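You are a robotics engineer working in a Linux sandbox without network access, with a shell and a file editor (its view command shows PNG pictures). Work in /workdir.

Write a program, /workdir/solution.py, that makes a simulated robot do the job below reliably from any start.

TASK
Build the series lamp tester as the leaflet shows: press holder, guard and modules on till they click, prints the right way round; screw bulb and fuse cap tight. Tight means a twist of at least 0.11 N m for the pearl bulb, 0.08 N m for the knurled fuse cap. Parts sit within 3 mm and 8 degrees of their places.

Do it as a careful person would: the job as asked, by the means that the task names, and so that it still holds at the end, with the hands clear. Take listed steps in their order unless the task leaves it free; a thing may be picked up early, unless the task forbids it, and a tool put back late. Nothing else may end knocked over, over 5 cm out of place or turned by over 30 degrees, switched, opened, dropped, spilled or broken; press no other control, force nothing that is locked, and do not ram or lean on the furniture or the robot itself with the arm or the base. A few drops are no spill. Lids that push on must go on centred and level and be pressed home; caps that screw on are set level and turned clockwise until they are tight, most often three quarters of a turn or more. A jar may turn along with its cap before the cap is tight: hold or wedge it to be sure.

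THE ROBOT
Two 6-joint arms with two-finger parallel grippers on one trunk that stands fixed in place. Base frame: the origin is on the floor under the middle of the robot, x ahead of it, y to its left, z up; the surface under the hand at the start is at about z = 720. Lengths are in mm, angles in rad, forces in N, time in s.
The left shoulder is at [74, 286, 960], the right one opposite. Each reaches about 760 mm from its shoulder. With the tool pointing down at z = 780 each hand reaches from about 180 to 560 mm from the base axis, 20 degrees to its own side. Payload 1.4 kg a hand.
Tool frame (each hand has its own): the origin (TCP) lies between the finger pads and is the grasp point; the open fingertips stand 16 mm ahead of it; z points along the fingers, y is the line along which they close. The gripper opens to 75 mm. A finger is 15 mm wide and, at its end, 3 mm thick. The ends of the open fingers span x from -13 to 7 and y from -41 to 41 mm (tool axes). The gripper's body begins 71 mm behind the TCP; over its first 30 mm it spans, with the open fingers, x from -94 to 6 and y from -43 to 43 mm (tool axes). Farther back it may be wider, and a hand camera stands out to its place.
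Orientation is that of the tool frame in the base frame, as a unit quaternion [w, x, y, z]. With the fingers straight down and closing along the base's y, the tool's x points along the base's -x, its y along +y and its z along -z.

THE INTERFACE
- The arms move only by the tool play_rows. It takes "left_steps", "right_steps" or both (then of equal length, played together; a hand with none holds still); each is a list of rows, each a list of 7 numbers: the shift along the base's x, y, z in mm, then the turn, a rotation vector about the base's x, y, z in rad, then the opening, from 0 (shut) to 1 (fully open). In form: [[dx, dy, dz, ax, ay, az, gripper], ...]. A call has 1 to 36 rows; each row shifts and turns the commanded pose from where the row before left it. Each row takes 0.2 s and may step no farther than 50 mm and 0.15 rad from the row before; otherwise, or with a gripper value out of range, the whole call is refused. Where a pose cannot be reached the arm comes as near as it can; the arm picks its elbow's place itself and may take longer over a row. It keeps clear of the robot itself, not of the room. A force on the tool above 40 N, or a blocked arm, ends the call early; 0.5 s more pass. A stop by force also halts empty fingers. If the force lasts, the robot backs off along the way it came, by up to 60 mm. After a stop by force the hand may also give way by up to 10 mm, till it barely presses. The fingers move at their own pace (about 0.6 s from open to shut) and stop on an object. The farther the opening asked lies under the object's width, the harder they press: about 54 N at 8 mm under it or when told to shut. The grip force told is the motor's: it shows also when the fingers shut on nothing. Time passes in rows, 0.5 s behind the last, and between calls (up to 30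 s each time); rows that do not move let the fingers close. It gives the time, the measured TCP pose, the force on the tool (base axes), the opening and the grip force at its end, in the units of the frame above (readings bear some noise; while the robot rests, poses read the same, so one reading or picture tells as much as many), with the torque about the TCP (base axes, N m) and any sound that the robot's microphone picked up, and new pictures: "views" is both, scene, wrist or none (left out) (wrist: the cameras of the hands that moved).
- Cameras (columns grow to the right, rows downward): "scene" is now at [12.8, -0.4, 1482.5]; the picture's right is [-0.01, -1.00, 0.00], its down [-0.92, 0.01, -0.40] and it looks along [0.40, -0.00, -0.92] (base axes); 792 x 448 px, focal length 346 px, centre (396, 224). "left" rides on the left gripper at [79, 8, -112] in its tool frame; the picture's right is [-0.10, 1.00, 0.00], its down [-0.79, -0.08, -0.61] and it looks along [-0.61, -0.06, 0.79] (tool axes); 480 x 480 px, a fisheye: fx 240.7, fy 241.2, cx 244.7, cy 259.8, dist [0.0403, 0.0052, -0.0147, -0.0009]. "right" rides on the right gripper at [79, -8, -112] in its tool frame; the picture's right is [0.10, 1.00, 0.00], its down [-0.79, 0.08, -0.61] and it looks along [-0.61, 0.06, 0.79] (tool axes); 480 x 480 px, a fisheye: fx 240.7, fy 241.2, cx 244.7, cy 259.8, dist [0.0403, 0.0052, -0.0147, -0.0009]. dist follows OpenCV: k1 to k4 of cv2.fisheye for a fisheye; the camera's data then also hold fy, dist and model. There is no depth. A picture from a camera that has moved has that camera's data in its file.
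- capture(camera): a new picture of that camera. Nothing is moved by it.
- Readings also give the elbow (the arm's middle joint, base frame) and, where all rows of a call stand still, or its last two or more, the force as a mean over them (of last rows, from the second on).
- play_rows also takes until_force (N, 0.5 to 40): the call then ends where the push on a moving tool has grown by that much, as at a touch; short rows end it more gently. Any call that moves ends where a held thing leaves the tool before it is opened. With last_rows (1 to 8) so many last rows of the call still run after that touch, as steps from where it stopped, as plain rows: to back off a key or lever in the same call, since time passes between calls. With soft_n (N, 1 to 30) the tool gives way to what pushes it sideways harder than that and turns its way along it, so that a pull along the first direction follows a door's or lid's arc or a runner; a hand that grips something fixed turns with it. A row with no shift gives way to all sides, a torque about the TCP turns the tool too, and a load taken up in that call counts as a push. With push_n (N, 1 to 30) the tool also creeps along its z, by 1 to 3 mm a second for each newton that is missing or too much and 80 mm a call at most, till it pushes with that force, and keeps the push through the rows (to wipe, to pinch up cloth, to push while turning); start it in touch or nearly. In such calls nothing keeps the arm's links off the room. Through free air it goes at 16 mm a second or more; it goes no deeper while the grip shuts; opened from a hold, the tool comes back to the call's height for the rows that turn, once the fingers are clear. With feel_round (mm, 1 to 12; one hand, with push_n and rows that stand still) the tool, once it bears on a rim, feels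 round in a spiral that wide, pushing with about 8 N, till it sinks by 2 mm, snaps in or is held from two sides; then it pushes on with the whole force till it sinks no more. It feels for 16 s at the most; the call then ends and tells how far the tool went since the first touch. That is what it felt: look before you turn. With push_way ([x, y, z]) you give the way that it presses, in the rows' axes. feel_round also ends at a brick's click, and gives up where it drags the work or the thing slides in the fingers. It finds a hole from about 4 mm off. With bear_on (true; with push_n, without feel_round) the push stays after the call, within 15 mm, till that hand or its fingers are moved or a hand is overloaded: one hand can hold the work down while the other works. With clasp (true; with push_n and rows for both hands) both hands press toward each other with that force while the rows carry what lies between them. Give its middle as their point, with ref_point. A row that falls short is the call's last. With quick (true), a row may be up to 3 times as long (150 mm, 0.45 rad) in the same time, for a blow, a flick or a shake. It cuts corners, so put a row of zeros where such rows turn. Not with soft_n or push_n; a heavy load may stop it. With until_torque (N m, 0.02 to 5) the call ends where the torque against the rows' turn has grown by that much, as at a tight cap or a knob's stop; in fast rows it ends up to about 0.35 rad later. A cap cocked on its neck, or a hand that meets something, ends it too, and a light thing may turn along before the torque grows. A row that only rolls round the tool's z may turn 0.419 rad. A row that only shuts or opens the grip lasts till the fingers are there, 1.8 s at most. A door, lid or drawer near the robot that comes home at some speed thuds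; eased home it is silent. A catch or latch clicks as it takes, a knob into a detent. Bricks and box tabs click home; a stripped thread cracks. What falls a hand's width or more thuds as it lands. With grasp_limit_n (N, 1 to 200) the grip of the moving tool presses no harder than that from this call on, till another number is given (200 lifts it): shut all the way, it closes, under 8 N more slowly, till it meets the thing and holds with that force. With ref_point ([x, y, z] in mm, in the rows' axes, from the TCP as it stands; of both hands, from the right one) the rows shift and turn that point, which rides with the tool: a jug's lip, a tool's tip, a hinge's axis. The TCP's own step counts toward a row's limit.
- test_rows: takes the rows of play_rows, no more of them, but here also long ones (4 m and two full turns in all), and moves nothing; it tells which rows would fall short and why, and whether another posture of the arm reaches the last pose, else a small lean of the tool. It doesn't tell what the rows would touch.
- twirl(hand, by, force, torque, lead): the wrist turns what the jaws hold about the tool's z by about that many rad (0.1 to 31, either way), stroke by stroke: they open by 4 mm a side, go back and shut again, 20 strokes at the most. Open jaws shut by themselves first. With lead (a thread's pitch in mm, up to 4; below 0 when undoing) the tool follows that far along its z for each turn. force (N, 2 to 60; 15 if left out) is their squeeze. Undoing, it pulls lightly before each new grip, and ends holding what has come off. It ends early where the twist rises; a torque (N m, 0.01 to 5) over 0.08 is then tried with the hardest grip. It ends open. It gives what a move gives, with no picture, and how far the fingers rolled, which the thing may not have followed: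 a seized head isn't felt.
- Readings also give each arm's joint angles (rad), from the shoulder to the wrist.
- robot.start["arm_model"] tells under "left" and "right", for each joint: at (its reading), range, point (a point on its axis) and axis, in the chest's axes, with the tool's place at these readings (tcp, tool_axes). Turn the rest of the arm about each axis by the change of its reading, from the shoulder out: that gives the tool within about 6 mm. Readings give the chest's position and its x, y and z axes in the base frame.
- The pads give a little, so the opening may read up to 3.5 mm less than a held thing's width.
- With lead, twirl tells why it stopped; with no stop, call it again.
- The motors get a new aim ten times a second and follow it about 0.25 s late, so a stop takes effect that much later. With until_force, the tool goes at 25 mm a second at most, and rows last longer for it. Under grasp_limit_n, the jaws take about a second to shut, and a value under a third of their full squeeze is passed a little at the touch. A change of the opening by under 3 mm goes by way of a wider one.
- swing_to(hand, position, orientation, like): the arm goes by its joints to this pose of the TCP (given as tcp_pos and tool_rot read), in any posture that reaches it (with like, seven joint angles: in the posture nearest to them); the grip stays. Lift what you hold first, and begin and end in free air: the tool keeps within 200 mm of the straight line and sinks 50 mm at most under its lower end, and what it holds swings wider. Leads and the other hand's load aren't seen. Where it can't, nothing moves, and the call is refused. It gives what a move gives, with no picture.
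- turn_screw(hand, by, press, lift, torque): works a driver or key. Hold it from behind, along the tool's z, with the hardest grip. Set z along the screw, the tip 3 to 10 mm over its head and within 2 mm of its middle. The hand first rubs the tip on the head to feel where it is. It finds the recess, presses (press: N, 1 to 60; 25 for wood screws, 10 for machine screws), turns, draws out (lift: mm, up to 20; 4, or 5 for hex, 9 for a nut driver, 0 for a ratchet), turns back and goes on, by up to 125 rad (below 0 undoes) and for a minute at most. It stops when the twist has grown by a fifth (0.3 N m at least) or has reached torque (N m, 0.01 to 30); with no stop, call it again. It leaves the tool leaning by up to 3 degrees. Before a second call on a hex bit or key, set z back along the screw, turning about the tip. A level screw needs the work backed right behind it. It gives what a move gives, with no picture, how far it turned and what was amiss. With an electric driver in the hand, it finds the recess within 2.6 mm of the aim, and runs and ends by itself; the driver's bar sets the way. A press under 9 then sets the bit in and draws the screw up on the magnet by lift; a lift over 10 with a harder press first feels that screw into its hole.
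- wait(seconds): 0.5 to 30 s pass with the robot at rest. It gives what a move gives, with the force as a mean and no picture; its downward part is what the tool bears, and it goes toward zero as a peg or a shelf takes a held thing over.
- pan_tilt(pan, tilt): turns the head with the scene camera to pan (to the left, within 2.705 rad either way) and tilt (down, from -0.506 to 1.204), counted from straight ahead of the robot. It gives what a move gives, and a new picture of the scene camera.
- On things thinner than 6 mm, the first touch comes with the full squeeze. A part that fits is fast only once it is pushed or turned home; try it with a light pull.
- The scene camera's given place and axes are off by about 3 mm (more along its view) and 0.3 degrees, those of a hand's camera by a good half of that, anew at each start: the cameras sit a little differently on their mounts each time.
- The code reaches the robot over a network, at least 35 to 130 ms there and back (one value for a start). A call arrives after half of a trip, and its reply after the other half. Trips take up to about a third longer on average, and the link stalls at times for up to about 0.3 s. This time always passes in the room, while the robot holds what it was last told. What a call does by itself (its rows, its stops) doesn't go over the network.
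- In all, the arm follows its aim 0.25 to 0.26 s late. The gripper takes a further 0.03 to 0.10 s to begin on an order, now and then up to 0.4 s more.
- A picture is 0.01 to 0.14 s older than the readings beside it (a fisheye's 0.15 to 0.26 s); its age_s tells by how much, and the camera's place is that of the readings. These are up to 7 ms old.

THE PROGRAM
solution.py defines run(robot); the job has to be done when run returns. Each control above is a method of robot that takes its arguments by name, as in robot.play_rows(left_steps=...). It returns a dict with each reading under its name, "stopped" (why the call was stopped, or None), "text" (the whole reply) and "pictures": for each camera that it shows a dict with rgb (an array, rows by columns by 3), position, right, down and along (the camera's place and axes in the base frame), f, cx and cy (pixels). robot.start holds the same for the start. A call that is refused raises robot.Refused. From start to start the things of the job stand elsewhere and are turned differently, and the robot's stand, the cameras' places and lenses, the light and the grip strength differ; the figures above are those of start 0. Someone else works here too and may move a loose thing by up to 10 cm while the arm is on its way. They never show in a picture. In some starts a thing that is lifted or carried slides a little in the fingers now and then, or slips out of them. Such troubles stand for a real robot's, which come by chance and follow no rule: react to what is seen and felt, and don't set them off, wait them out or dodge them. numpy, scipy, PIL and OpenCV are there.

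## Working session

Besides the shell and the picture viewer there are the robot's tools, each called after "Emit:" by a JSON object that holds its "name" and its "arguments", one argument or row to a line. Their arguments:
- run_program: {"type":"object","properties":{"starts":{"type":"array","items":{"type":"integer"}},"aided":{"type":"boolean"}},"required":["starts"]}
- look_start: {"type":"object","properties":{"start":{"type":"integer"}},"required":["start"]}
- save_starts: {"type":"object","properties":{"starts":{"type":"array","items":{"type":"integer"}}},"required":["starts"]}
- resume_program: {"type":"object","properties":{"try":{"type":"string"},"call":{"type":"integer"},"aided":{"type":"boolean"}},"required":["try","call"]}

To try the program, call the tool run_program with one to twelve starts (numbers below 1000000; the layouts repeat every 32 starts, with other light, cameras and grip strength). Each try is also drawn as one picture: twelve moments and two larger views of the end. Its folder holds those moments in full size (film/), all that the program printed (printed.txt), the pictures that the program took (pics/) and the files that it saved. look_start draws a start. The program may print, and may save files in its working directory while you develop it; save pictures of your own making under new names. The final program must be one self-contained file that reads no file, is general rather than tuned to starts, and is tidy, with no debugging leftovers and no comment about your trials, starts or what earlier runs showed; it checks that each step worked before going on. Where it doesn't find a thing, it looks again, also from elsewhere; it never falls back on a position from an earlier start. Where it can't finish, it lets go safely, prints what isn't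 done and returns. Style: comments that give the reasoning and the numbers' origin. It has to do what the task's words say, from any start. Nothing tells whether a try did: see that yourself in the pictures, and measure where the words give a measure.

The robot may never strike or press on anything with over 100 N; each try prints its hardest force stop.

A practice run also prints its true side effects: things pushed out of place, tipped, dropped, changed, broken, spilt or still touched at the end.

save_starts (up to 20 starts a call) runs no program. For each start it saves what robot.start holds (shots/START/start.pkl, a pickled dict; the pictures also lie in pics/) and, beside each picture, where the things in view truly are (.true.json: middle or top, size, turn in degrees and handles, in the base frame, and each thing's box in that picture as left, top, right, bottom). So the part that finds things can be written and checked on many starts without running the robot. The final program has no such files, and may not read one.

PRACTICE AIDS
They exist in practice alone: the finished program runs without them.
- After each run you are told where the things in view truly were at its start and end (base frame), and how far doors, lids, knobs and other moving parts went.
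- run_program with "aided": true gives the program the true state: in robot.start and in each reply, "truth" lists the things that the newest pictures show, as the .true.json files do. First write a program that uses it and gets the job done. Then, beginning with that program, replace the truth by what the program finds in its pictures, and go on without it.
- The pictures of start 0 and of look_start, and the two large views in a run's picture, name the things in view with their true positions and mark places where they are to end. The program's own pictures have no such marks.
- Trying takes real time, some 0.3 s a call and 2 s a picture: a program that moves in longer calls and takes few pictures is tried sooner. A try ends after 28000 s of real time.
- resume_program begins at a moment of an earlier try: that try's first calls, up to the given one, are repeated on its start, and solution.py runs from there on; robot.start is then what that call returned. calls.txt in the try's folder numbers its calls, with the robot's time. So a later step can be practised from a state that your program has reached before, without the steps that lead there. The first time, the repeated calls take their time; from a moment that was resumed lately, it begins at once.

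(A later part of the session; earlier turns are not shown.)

```bash
cd /workdir; cat src/p3_see.py src/p4_rig.py
```

```text
# ---------------------------------------------------------------------------------- pictures

# Where a colour meets its surroundings, this mix of red, green and blue falls from inside to
# outside.  The other colours may be lighter or darker than what is behind them.
TONES = {'dark': (-1 / 3, -1 / 3, -1 / 3), 'print': (1 / 3, 1 / 3, 1 / 3), 'red': (1, -.6, -.4),
         'pink': (1, -.8, -.2), 'green': (-.5, 1, -.2), 'brass': (0, -.3, -.7)}
# A finger's corners in the tool's frame, y counted from its pad.
FINGER = np.array([(7, 0, 16), (7, 3, 16), (-4, 0, 16), (-4, 3, 16), (8, 24, -52),
                   (12, 24, -72), (12, 0, -72), (-62, 0, -72), (-62, 20, -72)], float)
# Likewise the ends of its two edges that stand out best in the hand's own camera: the inner and the outer one.
FINGER_EDGES = np.array([[(-7, -.3, 12), (-32, .62, -17)], [(7, 2.65, 13), (7, 5.66, -4)]])


def mount(hand):
    """The hand camera's pose in the tool's frame, as the robot gives it."""
    side = SIDE[hand]
    axes = [[-.0975 * side, -.7871, -.609], [.9952, -.0771 * side, -.0597 * side], [0, -.612, .7908]]
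    return pose((79.2, 7.7 * side, -112.3), Rotation.from_matrix(axes).as_matrix())


def sample(image, pixels, how=cv2.INTER_LINEAR):
    flat = pixels.reshape(-1, 2).astype(np.float32)
    grid = np.pad(flat, ((0, 1024 - len(flat) % 1024), (0, 0))).reshape(-1, 1024, 2)    # remap wants rows
    found = cv2.remap(image, grid, None, how).reshape((-1,) + image.shape[2:])
    return found[:len(flat)].reshape(pixels.shape[:-1] + image.shape[2:])


def spread(image, size):
    return cv2.dilate(image.astype(np.uint8), np.ones((size, size), np.uint8))


class View:
    """A picture of a hand's fisheye, with the joint readings at which it was taken."""

    def __init__(self, picture, hand, joints, opening, rig):
        self.lens, self.hand, self.joints = picture, hand, joints
        self.rgb = cv2.GaussianBlur(picture['rgb'].astype(np.float32), (0, 0), .6)
        self.camera = rig.camera(hand, joints)
        self.free = np.zeros(self.rgb.shape[:2], np.uint8)          # 1 where the room shows
        cv2.circle(self.free, (int(picture['cx']), int(picture['cy'])), 262, 1, -1)     # the lens's circle
        self.free[:3] = self.free[:, :3] = self.free[:, -3:] = 0
        self.free[326:, 68:422] = 0                                 # the gripper's body
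        for side in (-1, 1):
            finger = carry(self.camera @ inv(rig.mounts[hand]), (FINGER + Y * opening / 2) * [1, side, 1])
            self.free[self.silhouette(finger, 2)] = 0

    @cached_property
    def shades(self):
        """Logarithms of lightness, of red over green, and of blue over green."""
        red, green, blue = cv2.split(np.log(self.rgb + 6))
        return np.dstack([(red + green + blue) / 3, red - green, blue - green])

    def colours(self, table):
        """Masks of the kit's colours.  They are judged against the table's shade, which cancels the camera's cast."""
        light, red, blue = cv2.split(self.shades - table)
        pale, dark = (light > -.6) & (red < .3), (light < -.4) & (abs(red) < .35)
        masks = {'dark': dark, 'white': pale, 'metal': red < .3, 'print': pale, 'red': red > .55,
                 'green': (red < -.1) | (light > 0), 'brass': dark | (blue < -.2), 'beige': (blue < .03) | dark,
                 'pink': (red > .25) & (red < .6) & (blue > -.02), 'cream': (red - blue > .12) & pale}
        return {name: spread(mask, 3) for name, mask in masks.items()}

    def stand_out(self, mask):
        """For the pixels under the mask: how much (0 to 1) they differ from the plain surface that most of them show."""
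        v, u = np.array(np.nonzero(mask)) / 240 - 1
        terms = np.c_[u ** 0, u, v, u * u, u * v, v * v]            # the light changes slowly over the picture
        miss = shades = self.shades[mask] - np.median(self.shades[mask], 0)
        for scale in (2, 1.5, 1):
            weighed = terms / (1 + np.sum((miss / [.15, .04, .04] / scale) ** 2, 1, keepdims=True)) ** 2
            miss = shades - terms @ np.linalg.solve(weighed.T @ terms + np.eye(6), weighed.T @ shades)
        light, red, blue = miss.T
        # Grain tints a surface by 0.03 at most, and shadows darken it by up to 0.6.
        return np.clip(np.max([np.hypot(red, blue) / .035, light / .12, -light / .55], 0) - 1, 0, 1)

    @cached_property
    def strokes(self):
        """For eight directions of the normal: how well (0 to 100) an edge like that passes by each pixel."""
        tones = (800 * np.log(self.rgb + 20)).astype(np.float32)
        slopes = [cv2.Sobel(tones, cv2.CV_32F, *order, scale=1 / 8) for order in ((1, 0), (0, 1))]
        strongest = np.hypot(*slopes).argmax(2)[..., None]
        dx, dy = (np.take_along_axis(slope, strongest, 2)[..., 0] for slope in slopes)
        # An edge rises by 3 % a pixel somewhere; grain stays under half of that.
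        edge = (cv2.Canny(dx.astype(np.int16), dy.astype(np.int16), 14, 26, L2gradient=True) > 0) * self.free
        return np.array([cv2.GaussianBlur(spread(100 * edge * np.cos(np.arctan2(dy, dx) - k * np.pi / 8) ** 4, 3), (0, 0), .7)
                         for k in range(8)])

    @cached_property
    def busy(self):
        """Where edges lie so close together that no bare surface shows between them."""
        return cv2.morphologyEx((self.strokes.max(0) > 50).astype(np.uint8), cv2.MORPH_CLOSE, np.ones((19, 19), np.uint8))

    def project(self, points):
        local, lens = carry(inv(self.camera), points), self.lens
        radius = np.hypot(local[..., 0], local[..., 1]) + 1e-9
        angle = np.arctan2(radius, local[..., 2])
        bent = angle * np.polyval(np.r_[lens['dist'][::-1], 1], np.minimum(angle ** 2, 2))
        return local[..., :2] * (bent / radius)[..., None] * [lens['f'], lens['fy']] + [lens['cx'], lens['cy']]

    def slopes(self, points):
        """How the points' pixels move with them: an array of 2 x 3 matrices."""
        return np.stack([self.project(points + .1 * axis) - self.project(points) for axis in (X, Y, Z)], -1) / .1

    def sees(self, pixels):
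        return sample(self.free, pixels, cv2.INTER_NEAREST) > 0

    def silhouette(self, points, margin=0):
        mask = np.zeros_like(self.free)
        cv2.fillConvexPoly(mask, cv2.convexHull(np.round(self.project(points)).astype(np.int32)), 1)
        return spread(mask, 2 * margin + 1) > 0

    def without(self, shape, margin=3):
        """The same picture with this shape masked out."""
        view = copy.copy(self)
        for solid in shape:
            if solid.high > solid.low:
                view.free = view.free * ~self.silhouette(solid.hull(), margin)
        return view

    def edges(self, shape, T, scenery=(), spacing=3.):
        """The shape's edge points in sight: places, pixels, outward normals there, and colours."""
        eye = carry(inv(T), self.camera[:3, 3])
        step = round(spacing * np.linalg.norm(eye) / self.lens['f'], 1)
        runs = [(run, solid.colour) for solid in shape for run in solid.edges(eye, step)]
        edges = np.concatenate([run for run, _ in runs] + [np.zeros((0, 3, 3))])
        colours = np.array([colour for run, colour in runs for _ in run])
        points = carry(T, edges[:, 0])
        pixels = self.project(points)
        along, out = (self.project(carry(T, edges[:, 0] + .1 * edges[:, k])) - pixels for k in (1, 2))
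        normals = unit(along[:, ::-1] * [-1, 1])
        normals *= np.sign(np.sum(normals * out, 1))[:, None]
        keep = ~hidden(shape, edges[:, 0], eye) & ~hidden(scenery, points, self.camera[:3, 3])
        return points[keep], pixels[keep], normals[keep], colours[keep]

    def nearest_edges(self, pixels, normals, tones, reach):
        """For each point: how far along its normal the picture's edge lies, and its strength."""
        steps = np.arange(-reach - 1.5, reach + 1.51, .5)
        line = pixels[:, None] + normals[:, None] * steps[:, None]
        along = normals[:, None, ::-1] * [-1, 1]
        profile = sum(sample(self.rgb, line + k * along) for k in (-1, 0, 1)) / 3
        fall = profile[:, :-4] - profile[:, 4:]
        fall = np.where(tones.any(1)[:, None], np.sum(fall * tones[:, None], 2), np.linalg.norm(fall, axis=2) / 1.7)
        before, here, after, steps = fall[:, :-2], fall[:, 1:-1], fall[:, 2:], steps[3:-3]
        peak = (here >= before) & (here > after) & (here > 0) & self.sees(line[:, 3:-3])
        merit = np.where(peak, np.sqrt(abs(here)) * np.exp(-.5 * (steps / reach) ** 2), 0)
        best = np.arange(len(pixels)), merit.argmax(1)
        a, b, c = before[best], here[best], after[best]
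        return steps[best[1]] + .25 * (a - c) / np.minimum(a - 2 * b + c, -1e-6), np.where(merit[best] > 0, b, 0)


@dataclass
class Fit:
    pose: np.ndarray
    score: float = 0.       # the share of the shape's edge points that lie on an edge of the picture
    count: int = 0
    cov: np.ndarray = None


def doubt(sigmas, axes=np.eye(3)):
    """The covariance of a pose whose shifts and turns along these axes have such deviations."""
    both = np.kron(np.eye(2), axes)
    return both @ np.diag(np.square(sigmas)) @ both.T


def fit_fuse(view, shape, guess, cov, scenery):
    """The fuse has mirror ends and next to no edges, but nothing near it is as yellow as its body.

    So the patch that the body should cover, less a blurred copy, is slid over the picture's yellowness.
    """
    body, eye = shape[0], view.camera[:3, 3]
    ring, normals = outline(body.size, .6)
    points = carry(guess, ring + Z * np.arange(body.low + .2, body.high, .4)[:, None, None])
    facing = np.maximum(0, np.sum(unit(eye - points) * (normals @ guess[:3, :3].T), -1))
    facing *= ~hidden(scenery, points, eye) & view.sees(view.project(points))
    if facing.sum() < 10:
        return Fit(guess)
    middle = np.average(points, (0, 1), facing[..., None] + 0 * points)
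    centre, slope = view.project(middle), view.slopes(middle)
    patch = np.histogram2d(*(view.project(points) - centre).reshape(-1, 2).T[::-1], np.arange(-24.5, 25), weights=facing.ravel())[0]
    patch = ndimage.gaussian_filter(np.minimum(patch / np.median(patch[patch > 0]), 1), 1.2).astype(np.float32)
    patch -= ndimage.gaussian_filter(patch, 3)
    yellow = -sample(view.shades[..., 2], centre + grid(range(-34, 35), range(-34, 35))[..., 1::-1])
    likeness = cv2.resize(cv2.matchTemplate(yellow, patch, cv2.TM_CCORR) / np.sum(patch ** 2), None, fx=10, fy=10, interpolation=cv2.INTER_CUBIC)
    shifts = (grid(range(210), range(210))[..., 1::-1] - 104.5) / 10
    J = np.c_[slope, np.cross(middle - guess[:3, 3], slope)]
    weight = np.linalg.inv(J @ cov @ J.T + .3 ** 2 * np.eye(2))
    best = np.unravel_index(np.where(np.sum(shifts @ weight * shifts, -1) < 4 ** 2, likeness, -1).argmax(), likeness.shape)
    # In the fingers or in its pad the body is yellower than its surroundings by 0.35 to 0.7.
    return Fit(nudge(guess, cov @ J.T @ weight @ shifts[best]), min(1, likeness[best] / .45), 50)


def robust_step(J, offsets, strength, reach, cov, strayed):
    """The change of some unknowns that best takes edge points by their offsets, and its covariance.

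    The unknowns have strayed so far from a guess with covariance cov.  A clear edge is good to 0.7 pixels.
    """
    step, prior = np.zeros_like(strayed), np.linalg.inv(cov)
    for scale in np.geomspace(reach, max(.6, reach / 5), 6):        # outliers count less and less
        weights = np.clip(strength / 10, 0, 1) * (strength > 2) / (1 + ((offsets - J @ step) / scale) ** 2) ** 2 / .7 ** 2
        left = np.linalg.inv(J.T @ (J * weights[:, None]) + prior)
        step = left @ (J.T @ (weights * offsets) - prior @ strayed)
    return step, left


def fit(view, shape, guess, cov, reaches=(6, 4, 3, 2, 2), start=None, scenery=(), spacing=3):
    """Moves the shape from guess, as far as cov makes likely, till its edges lie on the picture's.

    A seventh unknown tells by how many pixels blur makes light things seem to grow.
    """
    if shape[0].colour == 'beige':
        return fit_fuse(view, shape, guess, cov, scenery)
    T, bloom = guess if start is None else start, 0.
    prior = block_diag(cov, .3 ** 2)
    for reach in reaches:
        found = view.edges(shape, T, scenery, spacing)
        points, pixels, normals, colours = (values[view.sees(found[1])] for values in found)
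        if len(points) < 8:
            return Fit(T)
        tones = np.array([TONES.get(colour, (0, 0, 0)) for colour in colours])
        offsets, strength = view.nearest_edges(pixels, normals, tones, reach)
        slope = np.einsum('ni,nij->nj', normals, view.slopes(points))
        J = np.c_[slope, np.cross(points - T[:3, 3], slope), (colours == 'print') * 1. - (colours == 'dark')]
        offsets -= J[:, 6] * bloom
        step, left = robust_step(J, offsets, strength, reach, prior, np.r_[gap(T, guess), bloom])
        T, bloom = nudge(T, step), bloom + step[6]
    on_edge = (abs(offsets - J @ step) < 1) & (strength > 3)
    return Fit(T, on_edge.mean(), len(points), left[:6, :6])


def fit_mount(view, opening):
    """The camera's true pose on the tool, from where the open fingers' edges show.  It is some 1.5 mm off the given one."""
    view, found = copy.copy(view), np.zeros(4)          # its shift, and the pixels by which blur thins the fingers
    view.free = np.ones_like(view.free)
    sides = np.array([[1, 1, 1], [1, -1, 1]])[:, None, None]
    points = (np.linspace(FINGER_EDGES[:, 0], FINGER_EDGES[:, 1], 12, axis=1) + Y * opening / 2) * sides
    outward = np.array([-Y, Y])[:, None] * sides
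    for reach in (8, 4, 2):
        view.camera = mount(view.hand) @ pose(found[:3])
        pixels = view.project(points)
        normals = unit(np.gradient(pixels, axis=2)[..., ::-1] * [-1, 1])
        normals *= np.sign(np.sum(normals * (view.project(points + outward) - pixels), -1, keepdims=True))
        pixels, normals = pixels.reshape(-1, 2), normals.reshape(-1, 2)
        offsets, strength = view.nearest_edges(pixels, normals, np.tile(TONES['dark'], (len(pixels), 1)), reach)
        slope = np.einsum('ni,nij->nj', normals, view.slopes(points.reshape(-1, 3))) @ view.camera[:3, :3]
        J = -np.c_[slope, np.ones(len(slope))]
        found += robust_step(J, offsets + found[3], strength, reach, np.diag([2, 2, 2, .3]) ** 2, found)[0]
    return mount(view.hand) @ pose(found[:3])


def best_fit(view, shape, guess, cov, starts, scenery=(), spacing=3):
    """A fit from the most promising of several starting poses."""
    rough = max((fit(view, shape, guess, cov, (9, 6, 3), start, scenery, spacing) for start in starts),
                key=lambda found: found.score * min(found.count, 20))
    return fit(view, shape, guess, cov, (3, 2, 2), rough.pose, scenery)


def grid(xs, ys, z=0.):
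    return np.stack(np.meshgrid(xs, ys, [z], indexing='ij'), -1)[:, :, 0].astype(float)


# ------------------------------------------------------------------------------- calibration

LANDMARKS = ('case', 'left pad', 'right pad', 'leaflet')


class Rig:
    """A Kalman filter over all that is unknown but steady.  Every picture of a landmark ties it together."""

    # An arm's errors: its six joints' offsets, its shoulder's shift and tilt, and its gripper's shift.
    # Their means and deviations were measured on the arms.
    USUAL = [0, .016, 0, 0, 0, 0, 0, 0, -5.8, .002, -.018, -.5, .4, -4.7]
    SPREAD = [.012, .012, .015, .045, .04, .045, 20, 8, 4, .003, .006, .6, .6, 1.3]

    def __init__(self):
        self.mounts = {hand: mount(hand) for hand in SIDE}
        self.state = np.r_[self.USUAL, self.USUAL, np.zeros(4 * len(LANDMARKS))]    # landmarks: place and yaw
        self.cov = np.eye(len(self.state))
        for hand in SIDE:
            # The errors cancel at the TCP to some 1.5 mm when the hand is straight ahead of its shoulder.
            joints, span = inverse(hand, tool((430, 300 * SIDE[hand], 920))), self.span(hand)
            J = self.slope(lambda rig: rig.tool(hand, joints)[:3, 3], span)[:, span]
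            self.cov[np.ix_(span, span)] = np.linalg.inv(np.diag(np.power(self.SPREAD, -2.)) + J.T @ J / 1.5 ** 2)

    @staticmethod
    def span(name):
        if name in SIDE:
            return np.arange(14) + 14 * list(SIDE).index(name)
        return np.arange(4) + 28 + 4 * LANDMARKS.index(name)

    def slope(self, function, span):
        """How a function of the rig changes with this span of its state."""
        value, rig = function(self), copy.copy(self)
        slope = np.zeros((len(value), len(self.state)))
        for k in span:
            rig.state = self.state + 1e-4 * (np.arange(len(self.state)) == k)
            slope[:, k] = (function(rig) - value) / 1e-4
        return slope

    def errors(self, hand):
        """The joints' offsets, and the poses that stand before and behind the ideal arm."""
        offsets, shift, tilt, gripper_shift = np.split(self.state[self.span(hand)], [6, 9, 11])
        return offsets, pose(shoulder(hand) + shift, rot([*tilt, 0])) @ pose(-shoulder(hand)), pose(gripper_shift)

    def tool(self, hand, joints):
        """Where the tool truly is at these readings."""
        offsets, before, behind = self.errors(hand)
        return before @ forward(hand, joints + offsets) @ behind

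    def solve(self, hand, T):
        """The readings at which the tool truly is at a pose, or at each of an array of poses."""
        offsets, before, behind = self.errors(hand)
        return inverse(hand, inv(before) @ T @ inv(behind)) - offsets

    def camera(self, hand, joints):
        return self.tool(hand, joints) @ self.mounts[hand]

    def landmark(self, name):
        *place, yaw = self.state[self.span(name)]
        return pose(place, rot(Z * yaw))

    def put(self, name, T):
        """Forgets what was known of a landmark and takes T for a rough guess."""
        span = self.span(name)
        self.state[span] = *T[:3, 3], yaw_of(T)
        self.cov[span] = self.cov[:, span] = 0
        self.cov[span, span] = np.square([20, 20, .3, .1])

    def age(self, hand):
        """Allows for change since the last picture: the arm sags by its posture, and the loose case creeps."""
        for span, sigmas in ((self.span(hand)[:6], .0006), (self.span('case'), [.3, .3, 0, .0015])):
            self.cov[span, span] += np.square(sigmas)

    def linearise(self, view, name, seen):
        """How far the landmark as seen from the camera lies from its place, and the slope of that."""
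        def miss(rig):
            return gap(rig.camera(view.hand, view.joints) @ seen, rig.landmark(name))
        return miss(self), self.slope(miss, np.r_[self.span(view.hand), self.span(name)])

    def expect(self, view, name):
        """The covariance of where this view shows the landmark."""
        slope = self.linearise(view, name, inv(view.camera) @ self.landmark(name))[1]
        return slope @ self.cov @ slope.T + doubt([1.5, 1.5, 1.5, .005, .005, .006])

    def learn(self, view, name, found):
        # The gears have play; a pad's bevelled edges are less sure still.
        noise = found.cov + doubt([.7, .7, .7, .002, .002, .004]) * (1 if name == 'case' else 5)
        seen, before = inv(view.camera) @ found.pose, self.state
        for _ in range(3):
            error, slope = self.linearise(view, name, seen)
            gain = self.cov @ slope.T @ np.linalg.inv(slope @ self.cov @ slope.T + noise)
            self.state = before - gain @ (error + slope @ (before - self.state))
        self.cov = self.cov - gain @ slope @ self.cov
        view.camera = self.camera(view.hand, view.joints)
```

```bash
cd /workdir; cat src/p5_bench.py src/p6_arm.py
```

```text
# --------------------------------------------------------------------------------- the bench

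class Bench:
    """What is known of the things on the table, and the ways of finding them in pictures."""

    def __init__(self):
        self.rig = Rig()
        self.table_shade = {}       # for each hand's camera
        self.found = []             # the landmarks that have been seen
        self.fitted = []            # the parts that are in the case
        self.entered = {}           # for one that is in its mouth but not yet fast: its height over the seat
        self.loose = {}             # the poses of those that stand or lie about
        self.let_down = []          # (part, place) where a close look did not find it

    def shape(self, landmark):
        if landmark != 'case':
            return {'left pad': PAD + [PAD_HOLE], 'right pad': PAD, 'leaflet': LEAFLET}[landmark]
        shape = CASE + [FUSE_TUBE]
        for part in PARTS:
            if part in self.fitted:
                shape += placed(part.shape, pose(part.seat))
            elif part.hole:
                shape.append(mark(part.hole, part.seat[:2] + (0,), 'dark'))
        return shape

    def fixtures(self, but=None):
        return [solid for name in self.found if name != but for solid in placed(self.shape(name), self.rig.landmark(name))]

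    def parts(self, but=None):
        poses = {**self.loose, **{part: up(self.seat(part), height) for part, height in self.entered.items()}}
        return [solid for part, T in poses.items() if part is not but for solid in placed(part.shape, T)]

    def seat(self, part):
        return self.rig.landmark('case') @ pose(part.seat)

    def at_mouth(self, part, T):
        return np.hypot(*gap(T, self.seat(part))[:2]) < 15

    def rise(self, part, T):
        """How far the part at pose T must go straight up to be well free."""
        return 10 + (part.mouth + part.over if self.at_mouth(part, T) else part.sunk)

    def floor(self, points):
        """The height of the table, pad or panel under each point."""
        height = np.full(points.shape[:-1], TABLE)
        for name in set(self.found) - {'leaflet'}:
            T = self.rig.landmark(name)
            height[self.shape(name)[0].distance(carry(inv(T), points) * [1, 1, 0] - Z) < 0] = T[2, 3]
        return height

    def sight(self, view, name, least=.4):
        """Fits a landmark near where it is expected, if at least that share of it is in sight."""
        view.camera = self.rig.camera(view.hand, view.joints)
        shape, guess, cov = self.shape(name), self.rig.landmark(name), self.rig.expect(view, name)
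        view = view.without(self.parts() + (self.fixtures(but=name) if name == 'leaflet' else []))
        scenery = self.fixtures(but=name) if 'pad' in name else ()
        if view.sees(view.edges(shape, guess, scenery)[1]).sum() < least * len(view.edges(shape, guess)[1]) + 20:
            return Fit(guess)
        shifts = [np.arange(-n, n + 1) * 16 for n in np.minimum(np.sqrt(np.diag(cov)[:2]) // 7, 2)]
        rough = best_fit(view, shape, guess, cov, [pose(shift) @ guess for shift in grid(*shifts).reshape(-1, 3)], scenery, 7)
        # A side that is seen edge-on has its lower edge close beside the fainter upper one, and a fit may catch on that.
        hops = [fit(view, shape, guess, cov, (3, 2, 2), pose(4 * hop) @ rough.pose, scenery) for hop in (X, Y, -X, -Y)]
        return max([rough] + hops, key=lambda found: found.score)

    def track(self, view, name, least=.4):
        """Learns from the landmark if the view shows it where it is expected.  Returns its pose in that view, or None."""
        found = self.sight(view, name, least)
        if found.score < .75:
            return None
        seen = inv(view.camera) @ found.pose
        self.rig.learn(view, name, found)
        return view.camera @ seen

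    def rough_place(self, views, masks, name, places, yaws):
        """The pose at which the landmark's face best covers the masks, with a margin round it that doesn't."""
        def votes(points):
            pixels = [view.project(points) for view in views]
            # A miss weighs three hits, or poses that put more of it in sight would win.
            return sum(view.sees(p) * (4. * sample(mask, p, cv2.INTER_NEAREST) - 3) for view, mask, p in zip(views, masks, pixels))
        face = self.shape(name)[0]
        inside = carry(face.frame, grid(*(np.linspace(-.45, .45, 6) * size for size in face.size)).reshape(-1, 3))
        margin = carry(face.frame, outline(tuple(np.add(face.size, 36)), sum(face.size) / 14)[0])
        places = places[votes(places + inside.mean(0)) > 0]
        if not len(places):
            return None
        merits = np.array([votes(places[:, None] + carry(turn(Z * yaw), inside)).mean(1)
                           - votes(places[:, None] + carry(turn(Z * yaw), margin)).mean(1) for yaw in yaws])
        yaw, place = np.unravel_index(merits.argmax(), merits.shape)
        return pose(places[place], rot(Z * yaws[yaw]))

    def find_landmarks(self, views):
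        """Finds the case, the pads beside it and the leaflet behind it, and calibrates the arms on them."""
        for hand in set(SIDE) - set(self.table_shade):
            pixels = [(view, view.project(grid(range(250, 700, 10), range(-480, 481, 10), TABLE)))
                      for view in views if view.hand == hand]
            self.table_shade[hand] = np.median(np.vstack([sample(view.shades, p)[view.sees(p)] for view, p in pixels]), 0)
        self.found = []
        for name in LANDMARKS:
            x, y, _ = self.rig.landmark('case')[:3, 3]
            xs, ys, height, most = {'case': ((330, 720), (-350, 350), PANEL, 45),
                                    'left pad': ((280, 720), (y + 150, 600), PAD_TOP['left pad'], 45),
                                    'right pad': ((280, 720), (-600, y - 150), PAD_TOP['right pad'], 45),
                                    'leaflet': ((x + 70, x + 350), (y - 300, y + 300), TABLE, 24)}[name]
            if name == 'leaflet':           # it has the wall's colour, but is full of drawings
                masks = [view.busy for view in views]
                open_views = [view.without(self.fixtures()) for view in views]
            else:
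                masks = [view.colours(self.table_shade[view.hand])[self.shape(name)[0].colour] for view in views]
                open_views = views
            places = grid(np.arange(*xs, 12), np.arange(*ys, 12), height).reshape(-1, 3)
            T = self.rough_place(open_views, masks, name, places, np.radians(np.arange(-most, most + 1, 4)))
            if T is None:
                continue
            self.rig.put(name, T)
            if name == 'leaflet':           # it is only kept clear of, so its best picture will do
                found, view = max(((self.sight(view, name), view) for view in views), key=lambda pair: pair[0].score)
                if found.score > .6:
                    self.rig.learn(view, name, found)
                self.found.append(name)
                continue
            # The fullest views come first; the others get a second turn once those have narrowed things down.
            waiting = sorted(views, key=lambda view: -view.sees(view.edges(self.shape(name), T)[1]).sum())
            for least in (.6, .35):
                waiting = [view for view in waiting if self.track(view, name, least) is None]
            if len(waiting) < len(views):
                self.found.append(name)
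            for view in views:
                view.camera = self.rig.camera(view.hand, view.joints)

    @lru_cache(8)
    def study(self, view):
        """Masks of the view: where it shows the table, a pad or the panel, how much something stands out from
        those, and for each colour, where it may belong to a part.
        """
        # The table reaches some 350 and 600 mm from the case; what lies far from the camera is too small to tell.
        table = grid(range(-330, 331, 20), range(-580, 581, 20), TABLE - PANEL) + self.rig.landmark('case')[:3, 3]
        surface = view.silhouette(table[np.linalg.norm(table - view.camera[:3, 3], axis=-1) < 520]).astype(np.uint8)
        for number, name in enumerate(reversed(self.found), 2):     # the leaflet stands behind the rest
            shape = placed(self.shape(name), self.rig.landmark(name))
            surface[view.silhouette(hull(shape[:2]), 5)] = 0
            if name != 'leaflet':
                surface[view.silhouette(carry(shape[0].frame, outline(tuple(np.subtract(shape[0].size, 12)), 10)[0]))] = number
            for solid in shape[len(CASE if name == 'case' else PAD):]:      # holes and fittings
                surface[view.silhouette(solid.hull(), 3)] = 0
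        surface *= view.free
        odd = np.zeros(surface.shape, np.float32)
        for number in set(np.unique(surface)) - {0}:
            odd[surface == number] = view.stand_out(surface == number)
        possible = spread((odd > .3) | (surface == 0), 3)
        return surface > 0, odd, {name: mask * possible for name, mask in view.colours(self.table_shade[view.hand]).items()}

    def spots(self, views, colour):
        """Places 30 mm apart at which most views show something unknown of this colour."""
        points = grid(np.arange(210, 750, 3), np.arange(-570, 570, 3))
        points[..., 2] = self.floor(points)
        seen = filled = 0
        for view in views:
            plain, odd, colours = self.study(view)
            pixels = view.project(points + 6 * Z)
            clear = sample(view.without(self.parts(), 6).free * plain, pixels, cv2.INTER_NEAREST)
            seen += clear
            filled += clear * sample(spread(colours[colour] * (odd > .7), 5), pixels, cv2.INTER_NEAREST)
        active = filled > .7 * seen
        tiles, counts = np.unique(np.c_[np.argwhere(active) // 10, points[active][:, 2]], axis=0, return_counts=True)
        return [np.r_[points[int(i) * 10, int(j) * 10, :2] + 13.5, z] for i, j, z in tiles[counts > 2]]

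    def match(self, views, part, T, scenery, slack):
        """Slides the part about pose T.  Returns the best share of its edges that has an edge of the
        picture on it and the right colour inside, and where that is.
        """
        shifts = grid(*[np.arange(-slack, slack + 1, 3)] * 2)
        middle, total, weight = carry(T, part.middle), 0, 0
        for view in views:
            _, pixels, normals, names = view.edges(part.shape, T, scenery)
            slide = view.project(middle + shifts) - view.project(middle)
            slide, on, inside = (p.round().astype(int) @ [1, view.free.shape[1]]        # indices into a flat picture
                                 for p in (slide[..., None, :], pixels, pixels - 1.5 * normals))
            way = np.round(np.arctan2(normals[:, 1], normals[:, 0]) * 8 / np.pi).astype(int) % 8
            free = view.free.take(slide + on, mode='clip')
            hits = view.strokes.take(slide + on + way * view.free.size, mode='clip') * free
            for name in set(names):
                hits[..., names == name] *= self.study(view)[2][name].take(slide + inside[names == name], mode='clip')
            total += hits.sum(-1) / 100 / (len(pixels) + 1)
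            weight += free.sum(-1) / (len(pixels) + 1)
        merit = total / (weight + .25)          # what is barely in sight must not win by luck
        best = np.unravel_index(merit.argmax(), merit.shape)
        return merit[best], pose(shifts[best]) @ T

    def guesses(self, views, part, poses, slack):
        """Tries poses of the part that lie close together.  Returns for each: merit, pose, views and scenery."""
        place = carry(poses[0], part.middle) + 5 * Z
        scenery = [solid for solid in self.fixtures() + self.parts() if solid.distance(place) < 80]
        views = [view for view in views if view.sees(view.project(place)) and not hidden(scenery, place, view.camera[:3, 3])]
        views = sorted(views, key=lambda view: np.linalg.norm(view.camera[:3, 3] - place))[:3]
        return [self.match(views, part, T, scenery, slack) + (views, scenery) for T in poses if views]

    def refine(self, views, part, T, scenery):
        """Fits the part in each view.  Returns the share of all edge points that fit, and the best pose."""
        options = []
        # A fallen part may lean on something, but that has to fit clearly better than lying flat.
        for rise, tilt, trust in ((2, .01, 1), (4, .15, .87))[:1 if T[2, 2] > .999 else 2]:
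            cov = doubt([4, 4, rise, tilt, tilt, .15])
            fits = [fit(view, part.shape, T, cov, (5, 4, 3, 2), scenery=scenery, spacing=2) for view in views]
            good = [found.score * found.count for found in fits]
            options.append((trust * sum(good) / (sum(found.count for found in fits) + 10), fits[np.argmax(good)].pose))
        return max(options, key=lambda option: option[0])

    def trust(self, views, part, T):
        """Clutter fits any small shape.  A true part stands out from what it is on, and has a bare band round it."""
        shares = np.array([[.04, .2], [.02, .1]])       # where little of either shows, it counts as filled by a fifth
        for view in views:
            plain, odd, _ = self.study(view)
            plain = plain & (view.without(self.parts()).free > 0)
            body = np.any([view.silhouette(solid.hull()) for solid in placed(part.shape, T)], 0)
            for share, mask in zip(shares, (body, spread(body, 25) > spread(body, 7))):
                share += np.array([odd[mask & plain].sum(), np.sum(mask & plain)]) / (mask.sum() + 1)
        filled, spilt = shares[:, 0] / shares[:, 1]
        return filled * (1 - spilt) ** 2

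    def search(self, views, part, tumbled=False, last=None):
        """Looks for the part, round its last pose if that is given.  Returns how sure the best find is, and its pose."""
        def weight(T, views):
            """It has likely stayed upright and where it was; a find that has misled before counts less."""
            stayed = last is not None and np.linalg.norm(carry(T, part.middle) - carry(last, part.middle)) < 10
            misled = sum(other is part and np.linalg.norm(place - T[:3, 3]) < 15 for other, place in self.let_down)
            return self.trust(views, part, T) * (.87 + .13 * T[2, 2]) * 1.4 ** stayed * .7 ** misled

        def near(place):
            return last is None or np.hypot(*(place - carry(last, part.middle))[:2]) < 140
        self.loose.pop(part, None)
        stances, seat, fixtures = part.stances(15, tumbled), self.seat(part), placed(self.shape('case'), self.rig.landmark('case'))
        core = part.middle + np.multiply.outer([0, .3, .6], hull(part.shape) - part.middle)
        guesses = []
        for spot in filter(near, self.spots(views, part.shape[0].colour)):
            if spot[2] < PANEL - 5 or tumbled:
                in_pad = [pose(-Z * part.sunk)] if part.sunk and TABLE + 5 < spot[2] < PANEL - 5 else []
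                guesses += self.guesses(views, part, pose(spot) @ np.array(stances + in_pad), 21)
        guesses = [guess for guess in guesses if distance(fixtures, carry(guess[1], core)).min() > -1]
        if last is not None:
            guesses += self.guesses(views, part, [last], 6)
        if tumbled and near(seat[:3, 3]):           # it may be stuck in its mouth, level or cocked
            tilts = [rot(Z * k * np.pi / 6) @ X * tilt for k in range(12) for tilt in part.cocks] + [0 * X]
            guesses += self.guesses(views, part, [up(seat, share * part.mouth) @ turn(tilt) for share in (1, .5) for tilt in tilts], 12)
        distinct = []
        for merit, T, nearest, scenery in sorted(guesses, key=lambda guess: -guess[0]):
            if len(distinct) == 100:
                break
            if not any(alike(T, other[1], 8, .4) for other in distinct):
                distinct.append((merit * weight(T, nearest), T, nearest, scenery))
        finds = [(0, None)]
        for promise, T, nearest, scenery in sorted(distinct, key=lambda guess: -guess[0])[:8]:
            if 1.2 * promise > max(sure for sure, _ in finds):
                share, T = self.refine(nearest, part, T, scenery)
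                finds.append((share * self.match(nearest, part, T, scenery, 3)[0] * weight(T, nearest), T))
        return max(finds, key=lambda find: find[0])

    def depth(self, view, part, seat):
        """How high the view shows the part over its seat; None if it is not in its mouth."""
        starts = [up(seat, height) for height in np.arange(0, part.mouth + 1, 4)]
        found = best_fit(view, part.shape, seat, doubt([.4, .4, 8, .004, .004, .01]), starts, self.fixtures())
        # An empty hole has edges enough for a fit, but not the part's colours inside them.
        merit = self.match([view], part, found.pose, self.fixtures(), 0)[0]
        #@ dbg('check', part, found.pose, f'{found.score:.2f}/{found.count} merit {merit:.2f} {g6(gap(found.pose, seat))}')
        height = gap(found.pose, seat)[2]
        return height if found.score * merit > .24 and height < part.mouth - 3 else None    # parts give over 0.3, holes under 0.2

    def contrast(self, view, part, T):
        """By how much the part's print at pose T is lighter where it should be than opposite there."""
        pixels = view.project(carry(T, np.array(part.light) * np.array([[[1, 1, 1]], [[-1, -1, 1]]])))
        light, dark = sample(view.shades, pixels)[..., 0]
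        return np.mean((light - dark) * view.sees(pixels).all(0))

    def turn_right(self, view, part, T):
        """The upright part's pose, turned half round if its print says so."""
        poses = [fit(view, part.shape, T @ turn(Z * yaw), doubt([2, 2, 2, .01, .01, .05]), (3, 2, 2)).pose for yaw in (0, np.pi)]
        return max(poses, key=lambda T: self.contrast(view, part, T))


# ---------------------------------------------------------------------------------- the arms

OPEN = 75.
# Measured on the arms, joint by joint: the stiffness (N m a rad), how far a moving joint trails
# its aim, and a dying shake that is just wide enough to break each joint's friction.
STIFFNESS = np.array([80, 80, 80, 10, 10, 10.])
LAG = np.array([4, 13, 9.5, 8.5, 8, 7]) / 1000
SHAKE = np.outer([1.5, 1.5, -1.3, -1.3, 1.1, 1.1, -.9, -.9, .7, .7, 0], [4.9, 14, -7, 7, 7, 7]) / 1000


def room(joints):
    """How far the joints stay from their limits; negative where they are beyond them or NaN."""
    return np.nan_to_num(np.minimum(joints - JOINT_LOW, JOINT_HIGH - joints).min(-1), nan=-1)


class Arm:
    """One arm: its readings, and moves that make up for its soft and sticking joints."""

    def __init__(self, robot, hand, rig):
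        self.robot, self.hand, self.rig = robot, hand, rig
        self.reading = robot.start
        self.aim = self.joints              # where the joints would stand without friction
        self.adrift = np.ones(6, bool)      # the joints whose aim is only a guess
        self.opening = OPEN
        self.part = self.held = None        # the part in the fingers, and its pose in the tool's frame
        self.gripped = 0.                   # how wide that part read when it was taken
        self.clicked = False
        self.set_fingers(OPEN)
        rig.mounts[hand] = fit_mount(self.look(), OPEN)

    @property
    def joints(self):
        w, x, y, z = self.reading[self.hand + '_tool_rot']
        return inverse(self.hand, pose(self.reading[self.hand + '_tcp_pos'], Rotation.from_quat([x, y, z, w]).as_matrix()))

    @property
    def width(self):
        return self.reading[self.hand + '_grip_width']

    @property
    def pose(self):
        return self.pose_at(self.joints)

    @property
    def load(self):
        """The held part's shape, where it is now."""
        return placed(self.part.shape, self.pose @ self.held) if self.part else []

    def pose_at(self, joints):
        return self.rig.tool(self.hand, joints)

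    def solve(self, T):
        return self.rig.solve(self.hand, T)

    def raised(self, T, height):
        """T lifted straight up, and leant outward about its origin if it would be out of reach."""
        outward = unit((T[:3, 3] - shoulder(self.hand)) * [1, 1, 0])
        leant = np.array([nudge(T, np.r_[Z * height, np.cross(outward, Z) * tilt]) for tilt in np.arange(0, .7, .02)])
        return leant[np.minimum(room(self.solve(leant)), .15).argmax()]

    def play(self, path, still=1, views='none', **options):
        """Aims the joints along the path.  Returns whether the robot played it to its end."""
        steps = []
        for joints in path:
            step = gap(forward(self.hand, joints), forward(self.hand, self.aim))
            count = int(max(np.linalg.norm(step[:3]) / 45, np.linalg.norm(step[3:]) / .14)) + 1     # a row's limits
            steps += [step / count] * count
            self.aim = joints
        rows = [[*map(float, step), float(min(1, self.opening / OPEN))] for step in steps + [np.zeros(6)] * still]
        for first in range(0, len(rows), 36):
            options[self.hand + '_steps'] = rows[first:first + 36]
            try:
                self.reading = self.robot.play_rows(views=views, **options)
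            except self.robot.Refused as refusal:
                self.aim, self.adrift = self.joints, np.ones(6, bool)
                raise Trouble(f'a move was refused ({refusal})') from refusal
            self.clicked |= any(line.startswith('heard') and 'snap' in line for line in self.reading['text'].split('\n'))
            stopped = self.reading['stopped']
            if stopped:                     # the robot now aims at the pose it has
                self.aim, self.adrift = self.joints, np.ones(6, bool)
            if self.part and ('left the tool' in (stopped or '') or self.width < self.gripped - 3.5):
                name, self.part = self.part.name, None
                raise Trouble(f'the {name} slipped out of the fingers')
            if stopped:
                return False
        return True

    def line(self, start, T, pace=1.):
        """Joints, row by row, that take the tool straight from those at start to pose T."""
        end = self.solve(T)
        if room(end) < -.02:
            raise Trouble('a pose is out of reach')
        A = forward(self.hand, start)
        step = gap(forward(self.hand, end), A)
        count = int(max(np.linalg.norm(step[:3]) / 30, np.linalg.norm(step[3:]) / .1, abs(end - start).max() / .12) / pace) + 1
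        shares = np.arange(1, count + 1) / count
        blend = start + np.outer(shares, end - start)
        straight = inverse(self.hand, np.array([pose(A[:3, 3] + share * step[:3], forward(self.hand, joints)[:3, :3])
                                                for share, joints in zip(shares, blend)]))
        return straight if room(straight).min() > -.02 else blend

    def follow(self, path, free=True, **options):
        """Takes the joints along the path, each aimed ahead by its lag.  free: nothing is touched."""
        start = self.joints
        lead, aims = self.aim - start, []
        for joints, step in zip(path, np.diff(np.vstack([start, path]), axis=0)):
            lead = lead + np.minimum(abs(step) / .003, 1) * (LAG * np.sign(step) - lead)
            aims.append(joints + lead)
        done = self.play(aims, **options)
        if done and free:
            if not alike(self.pose, self.pose_at(path[-1]), 35, .15):
                return False
            # A joint that has moved trails by its lag; what it missed beyond that is sag.
            moved = (abs(self.joints - start) > .012) & (abs(lead) > .9 * LAG)
            self.aim = self.aim + moved * np.where(self.adrift, 1, .4) * (self.joints - path[-1])
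            self.adrift &= ~moved
        return done

    def move(self, *poses, pace=1., free=True):
        path = [self.joints]
        for T in poses:
            path += list(self.line(path[-1], T, pace))
        if not self.follow(path[1:], free) and free:
            raise Trouble(f'the {self.hand} arm did not get there ({self.reading["stopped"] or "it fell short"})')

    def bearing(self, joints, force):
        """The aim that makes the arm at these joints bear straight down with this force.

        Just aiming the tool lower would also push it sideways, as the wrist is softer than the rest.
        """
        return joints - jacobian(self.hand, joints + self.rig.errors(self.hand)[0])[2] / 1000 * force / STIFFNESS

    def shake(self, T, force=0):
        return self.play(self.bearing(self.solve(T), force) + SHAKE)

    def land(self, T, within):
        """Comes to rest close to T.  A sticking joint can't make small steps, but settles near its aim when shaken."""
        if not alike(T, self.pose, 8, .03):
            self.move(T, pace=.7)
        foot = self.held if self.part else pose()
        for _ in range(4):
            if alike(T @ foot, self.pose @ foot, (within, within, 1.8), .012):
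                break
            if self.shake(T):
                self.aim = self.aim + np.where(self.adrift, 1, .5) * (self.joints - self.aim)
                self.adrift[:] = False

    def push(self, force):
        return self.play(np.linspace(self.aim, self.bearing(self.joints, force), 5)[1:], still=2)

    def set_fingers(self, opening, **options):
        self.part, self.opening = None, opening
        self.play([], still=2, **options)

    def look(self):
        """A picture with the arm at rest; one taken on the move would be older than the readings."""
        for _ in range(4):
            before = self.joints
            self.play([], views='wrist')
            if abs(self.joints - before).max() < .004:
                break
        opening = max(self.width, 14)       # or the fingers' masks would cover the thin fuse
        return View(self.reading['pictures'][self.hand], self.hand, self.joints, opening, self.rig)
```

```bash
cd /workdir; cat src/p7_plan.py
```

```text
# ---------------------------------------------------------------------------------- planning

PAD_MIDDLE = np.array([1.5, 0, 10.5])       # 5.5 mm from a finger's end and from both its edges
SPARE = 14.                                 # by how much the fingers open wider than a part
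REGRIP = 3.                                 # the cost of setting a part down and taking it anew


def gripper_points():
    """Points on the shut gripper, in the tool's frame; the fourth column is -1 or 1 on a finger.

    The fingers, the camera and the wrist's motor were measured in the other hand's pictures.
    """
    points = [(x, side * y, z, side) for side in (-1, 1)
              for z, back in ((16, -4), (9, -10), (2, -16), (-9, -25), (-21, -35), (-40, -55), (-57, -90))
              for x in np.linspace(back, 7, int((7 - back) / (9 - z / 4)) + 2) for y in (0, 3 + (16 - z) * .31)]
    points += [(x, y, z, 0) for x in (-94, -60, -27, 8) for y in (-43, -14, 14, 43) for z in (-71, -101)]
    points += [(x, y, z, 0) for x in (50, 77, 99) for y in (-19, 19) for z in (-111, -133)]
    points += [(x - 44, y, z, 0) for x, y, _ in outline((192,), 40)[0] for z in (-145, -210)]
    return np.array(points)


GRIPPER = gripper_points()
# Away from the fingertips the gripper's shape and place are less sure, so it keeps up to 8 mm more off.
MARGIN = np.clip((9 - GRIPPER[:, 2]) / 8, 0, 8)


def gripper(T, opening):
    """The gripper's points for an array of tool poses and openings."""
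    points = GRIPPER[:, :3] + np.multiply.outer(np.asarray(opening) / 2, np.outer(GRIPPER[:, 3], Y))
    return points @ T[..., :3, :3].swapaxes(-1, -2) + T[..., None, :3, 3]


def clearance(obstacles, points, margin=0):
    """For each set of points: how far it stays from the obstacles and the table."""
    middle = points.mean((0, 1))
    radius = np.linalg.norm(points - middle, axis=-1).max()
    near = [solid for solid in obstacles if solid.distance(middle) < radius + 25]
    return (np.minimum(distance(near, points), points[..., 2] - TABLE) - margin).min(-1)


@lru_cache(None)
def grips(part):
    """The ways to hold a part: tool poses in its frame, its widths there, and their costs.

    The fingers always close across the part's axis, on two flats or on a diameter.
    """
    found = []
    for rank, (low, high, widths) in enumerate(part.holds):
        for quarter, pitch, back in itertools.product(range(max(1, 4 // len(part.symmetry))), np.arange(-30, 30) * np.pi / 30, (0, 5)):
            corner = 5.5 * (abs(np.cos(pitch)) + abs(np.sin(pitch)))
            height = low + corner if abs(pitch) < np.pi / 2 else high - corner
            # Holding it 5 mm short keeps the fingertips off the table when a thin part lies there.
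            grip = turn(Z * quarter * np.pi / 2) @ tool((-back * np.sign(pitch), 0, height), 0, pitch) @ pose(-PAD_MIDDLE)
            width = widths[-1 + quarter % 2]
            if distance(part.shape, gripper(grip, width + 1.5)).min() > 0:
                found.append((grip, width, rank + back / 5))
    return [np.array(column) for column in zip(*found)]


class Planner:
    """Chooses hands, grips, places for a change of grip, and ways through the air."""

    def __init__(self, bench, arms):
        self.bench, self.arms = bench, arms
        self.failed = []        # the tool's poses at which a grip on the present part has failed

    def obstacles(self, but):
        return self.bench.fixtures() + self.bench.parts(but)

    def costs(self, arm, part, T, tools, widths, seated=False, least=0):
        """What it costs to hold the part at pose T, for each of its symmetric turns and each tool pose in its frame."""
        tools = T @ part.symmetry[:, None] @ tools
        joints = arm.solve(tools)
        slack = np.minimum(room(joints), room(arm.solve(up(tools, self.bench.rise(part, T)))))
        tilt, slope = np.arccos(np.clip(-tools[..., 2, 2], -1, 1)), tools[..., 2, 1]
        # An upright tool sees and feels best, and a stretched elbow wavers; both count most at the seat.
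        cost = (2.5 if seated else 1) * (tilt ** 2 + .8 * np.fmax(0, -.4 - joints[..., 2]) ** 2)
        cost += 5 * slope ** 2 + (np.maximum(0, .3 - slack) / .2) ** 2
        possible = (slack > .03 + least / 100) & (tilt < 1.15) & (abs(slope) < .4)
        cost[~possible] = np.inf
        if possible.any():
            opening = np.minimum(np.broadcast_to(widths, cost.shape)[possible] + SPARE, OPEN)
            clear = clearance(self.obstacles(part), gripper(tools[possible], opening), MARGIN)
            cost[possible] += np.where(clear > least, (np.maximum(0, 1.5 - clear) / 2) ** 2, np.inf)
        return cost

    def grip_costs(self, part, T, seated=False):
        """The costs for each arm, symmetric turn and grip."""
        tools, widths, own = grips(part)
        return np.array([self.costs(arm, part, T, tools, widths, seated) + own / 2 for arm in self.arms])

    def stops(self, part, tumbled):
        """Poses on free places of the table, in easy reach, at which the part could be set down."""
        places = grid(range(320, 521, 20), range(-440, 441, 20), TABLE).reshape(-1, 3)
        places = places[distance(self.obstacles(part), places + 8 * Z) > 60]
        spots = {tuple(min(places, key=lambda place: np.hypot(place[0] - 340, place[1] - y))) for y in (-300, -120, 0, 120, 300)}
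        return [pose(spot) @ T for spot in sorted(spots) for T in part.stances(30, tumbled)]

    def prospects(self, part, tumbled):
        """The stops, the cost of getting the part home from each, and the same for each arm and grip
        by way of a stop and straight.  A print can be read only on an upright part, so one that has
        a print goes straight home only from there.
        """
        stops = self.stops(part, tumbled)
        at_stops = np.array([self.grip_costs(part, T).min(1) for T in stops])
        straight = self.grip_costs(part, self.bench.seat(part), seated=True).min(1)
        ready = np.array([upright(T) or not part.light for T in stops])[:, None, None]
        by_stop = np.full_like(straight, np.inf)
        for _ in range(4):
            from_stops = REGRIP + (at_stops + np.minimum(by_stop, np.where(ready, straight, np.inf))).min((1, 2))
            by_stop = (at_stops + from_stops[:, None, None]).min(0)
        return stops, from_stops, by_stop, straight

    def pick(self, part):
        """The arm, the tool's pose in the part's frame, and the part's width, for picking it up."""
        T = self.bench.loose[part]
        _, _, onward, straight = self.prospects(part, not upright(T))
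        if upright(T) or not part.light:
            onward = np.minimum(onward, straight)
        total = self.grip_costs(part, T) + onward[:, None]
        tools = T @ part.symmetry[:, None] @ grips(part)[0]
        for arm, costs in zip(self.arms, total):
            # Among equals it keeps to the posture that it has; the camera should see the part; what failed is avoided.
            costs += .1 * np.nan_to_num(abs(arm.solve(tools) - arm.joints).max(-1))
            costs += hidden(self.obstacles(part), carry(T, part.middle), (tools @ mount(arm.hand))[..., :3, 3])
            costs += sum(abs(tools - failed)[..., :3, :3].max((-1, -2)) < .3 for failed in self.failed)
        if np.isinf(total.min()):
            raise Trouble(f'no grip gets the {part.name} home from where it is')
        arm, spin, grip = np.unravel_index(total.argmin(), total.shape)
        return self.arms[arm], part.symmetry[spin] @ grips(part)[0][grip], grips(part)[1][grip]

    def destination(self, arm, taken_at, home=True):
        """Where the held part goes next: its pose, and whether that is its seat.  Failing all else it goes back."""
        part, grip, tumbled = arm.part, inv(arm.held)[None], not upright(taken_at)
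        stops, onward, _, _ = self.prospects(part, tumbled)
        options = [(T, False, cost) for T, cost in zip(stops, onward) if np.isfinite(cost)]
        options += [(self.bench.seat(part), True, 0)] * (home and not (tumbled and part.light))
        # The true grip is a little off the planned one; fingertips that touch down early do no harm.
        total = np.array([self.costs(arm, part, T, grip, arm.gripped, seated, -3)[:, 0] + cost for T, seated, cost in options])
        if not np.isfinite(total).any():
            return taken_at, False
        option, spin = np.unravel_index(total.argmin(), total.shape)
        return options[option][0] @ part.symmetry[spin], options[option][1]

    def stroke(self, part, longest):
        """The arm, grip, width and falling angles of the best stroke on a seated part, of so many 15 degree steps at most."""
        costs = self.grip_costs(part, self.bench.seat(part), seated=True)
        options = []
        for steps in range(min(2, longest), longest + 1):
            worst = np.max([np.roll(costs, k, 1) for k in range(steps + 1)], 0) + 10 / (steps + 1)  # short ones need more regrips
            options.append((worst.min(), steps, np.unravel_index(worst.argmin(), worst.shape)))
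        cost, steps, (arm, spin, grip) = min(options)
        if np.isinf(cost):
            raise Trouble(f'no hand can work on the {part.name} in its seat')
        angles = (spin - np.arange(3 * steps + 1) / 3) * 2 * np.pi / len(part.symmetry)
        return self.arms[arm], grips(part)[0][grip], grips(part)[1][grip], angles

    def route(self, arm, goal):
        """Poses that lead up, across and down to the goal, as low as leaves 20 mm of room on the way across."""
        start, step = arm.pose, gap(goal, arm.pose)
        if np.hypot(*step[:2]) < 20 and np.linalg.norm(step[3:]) < .15:
            return [goal]
        obstacles = self.obstacles(arm.part)
        load = carry(arm.held, hull(arm.part.shape)) if arm.part else np.zeros((0, 3))
        options = []
        for height in np.arange(min(start[2, 3], goal[2, 3]), 1030, 15):
            ends = [arm.raised(T, height - T[2, 3]) if height > T[2, 3] else T for T in (start, goal)]
            if room(arm.solve(np.array(ends))).min() < -.02:
                continue
            way = np.array([ends[0]] + [arm.pose_at(joints) for joints in arm.line(arm.solve(ends[0]), ends[1], .6)])
            points = np.concatenate([gripper(way, max(arm.width, arm.opening)), [carry(T, load) for T in way]], 1)
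            clear = clearance(obstacles, points).min()
            options.append((min(clear, 20) - height / 100, ends))
            if clear >= 20:
                break
        if not options:
            raise Trouble('a pose is out of reach')
        return max(options, key=lambda option: option[0])[1] + [goal]
```

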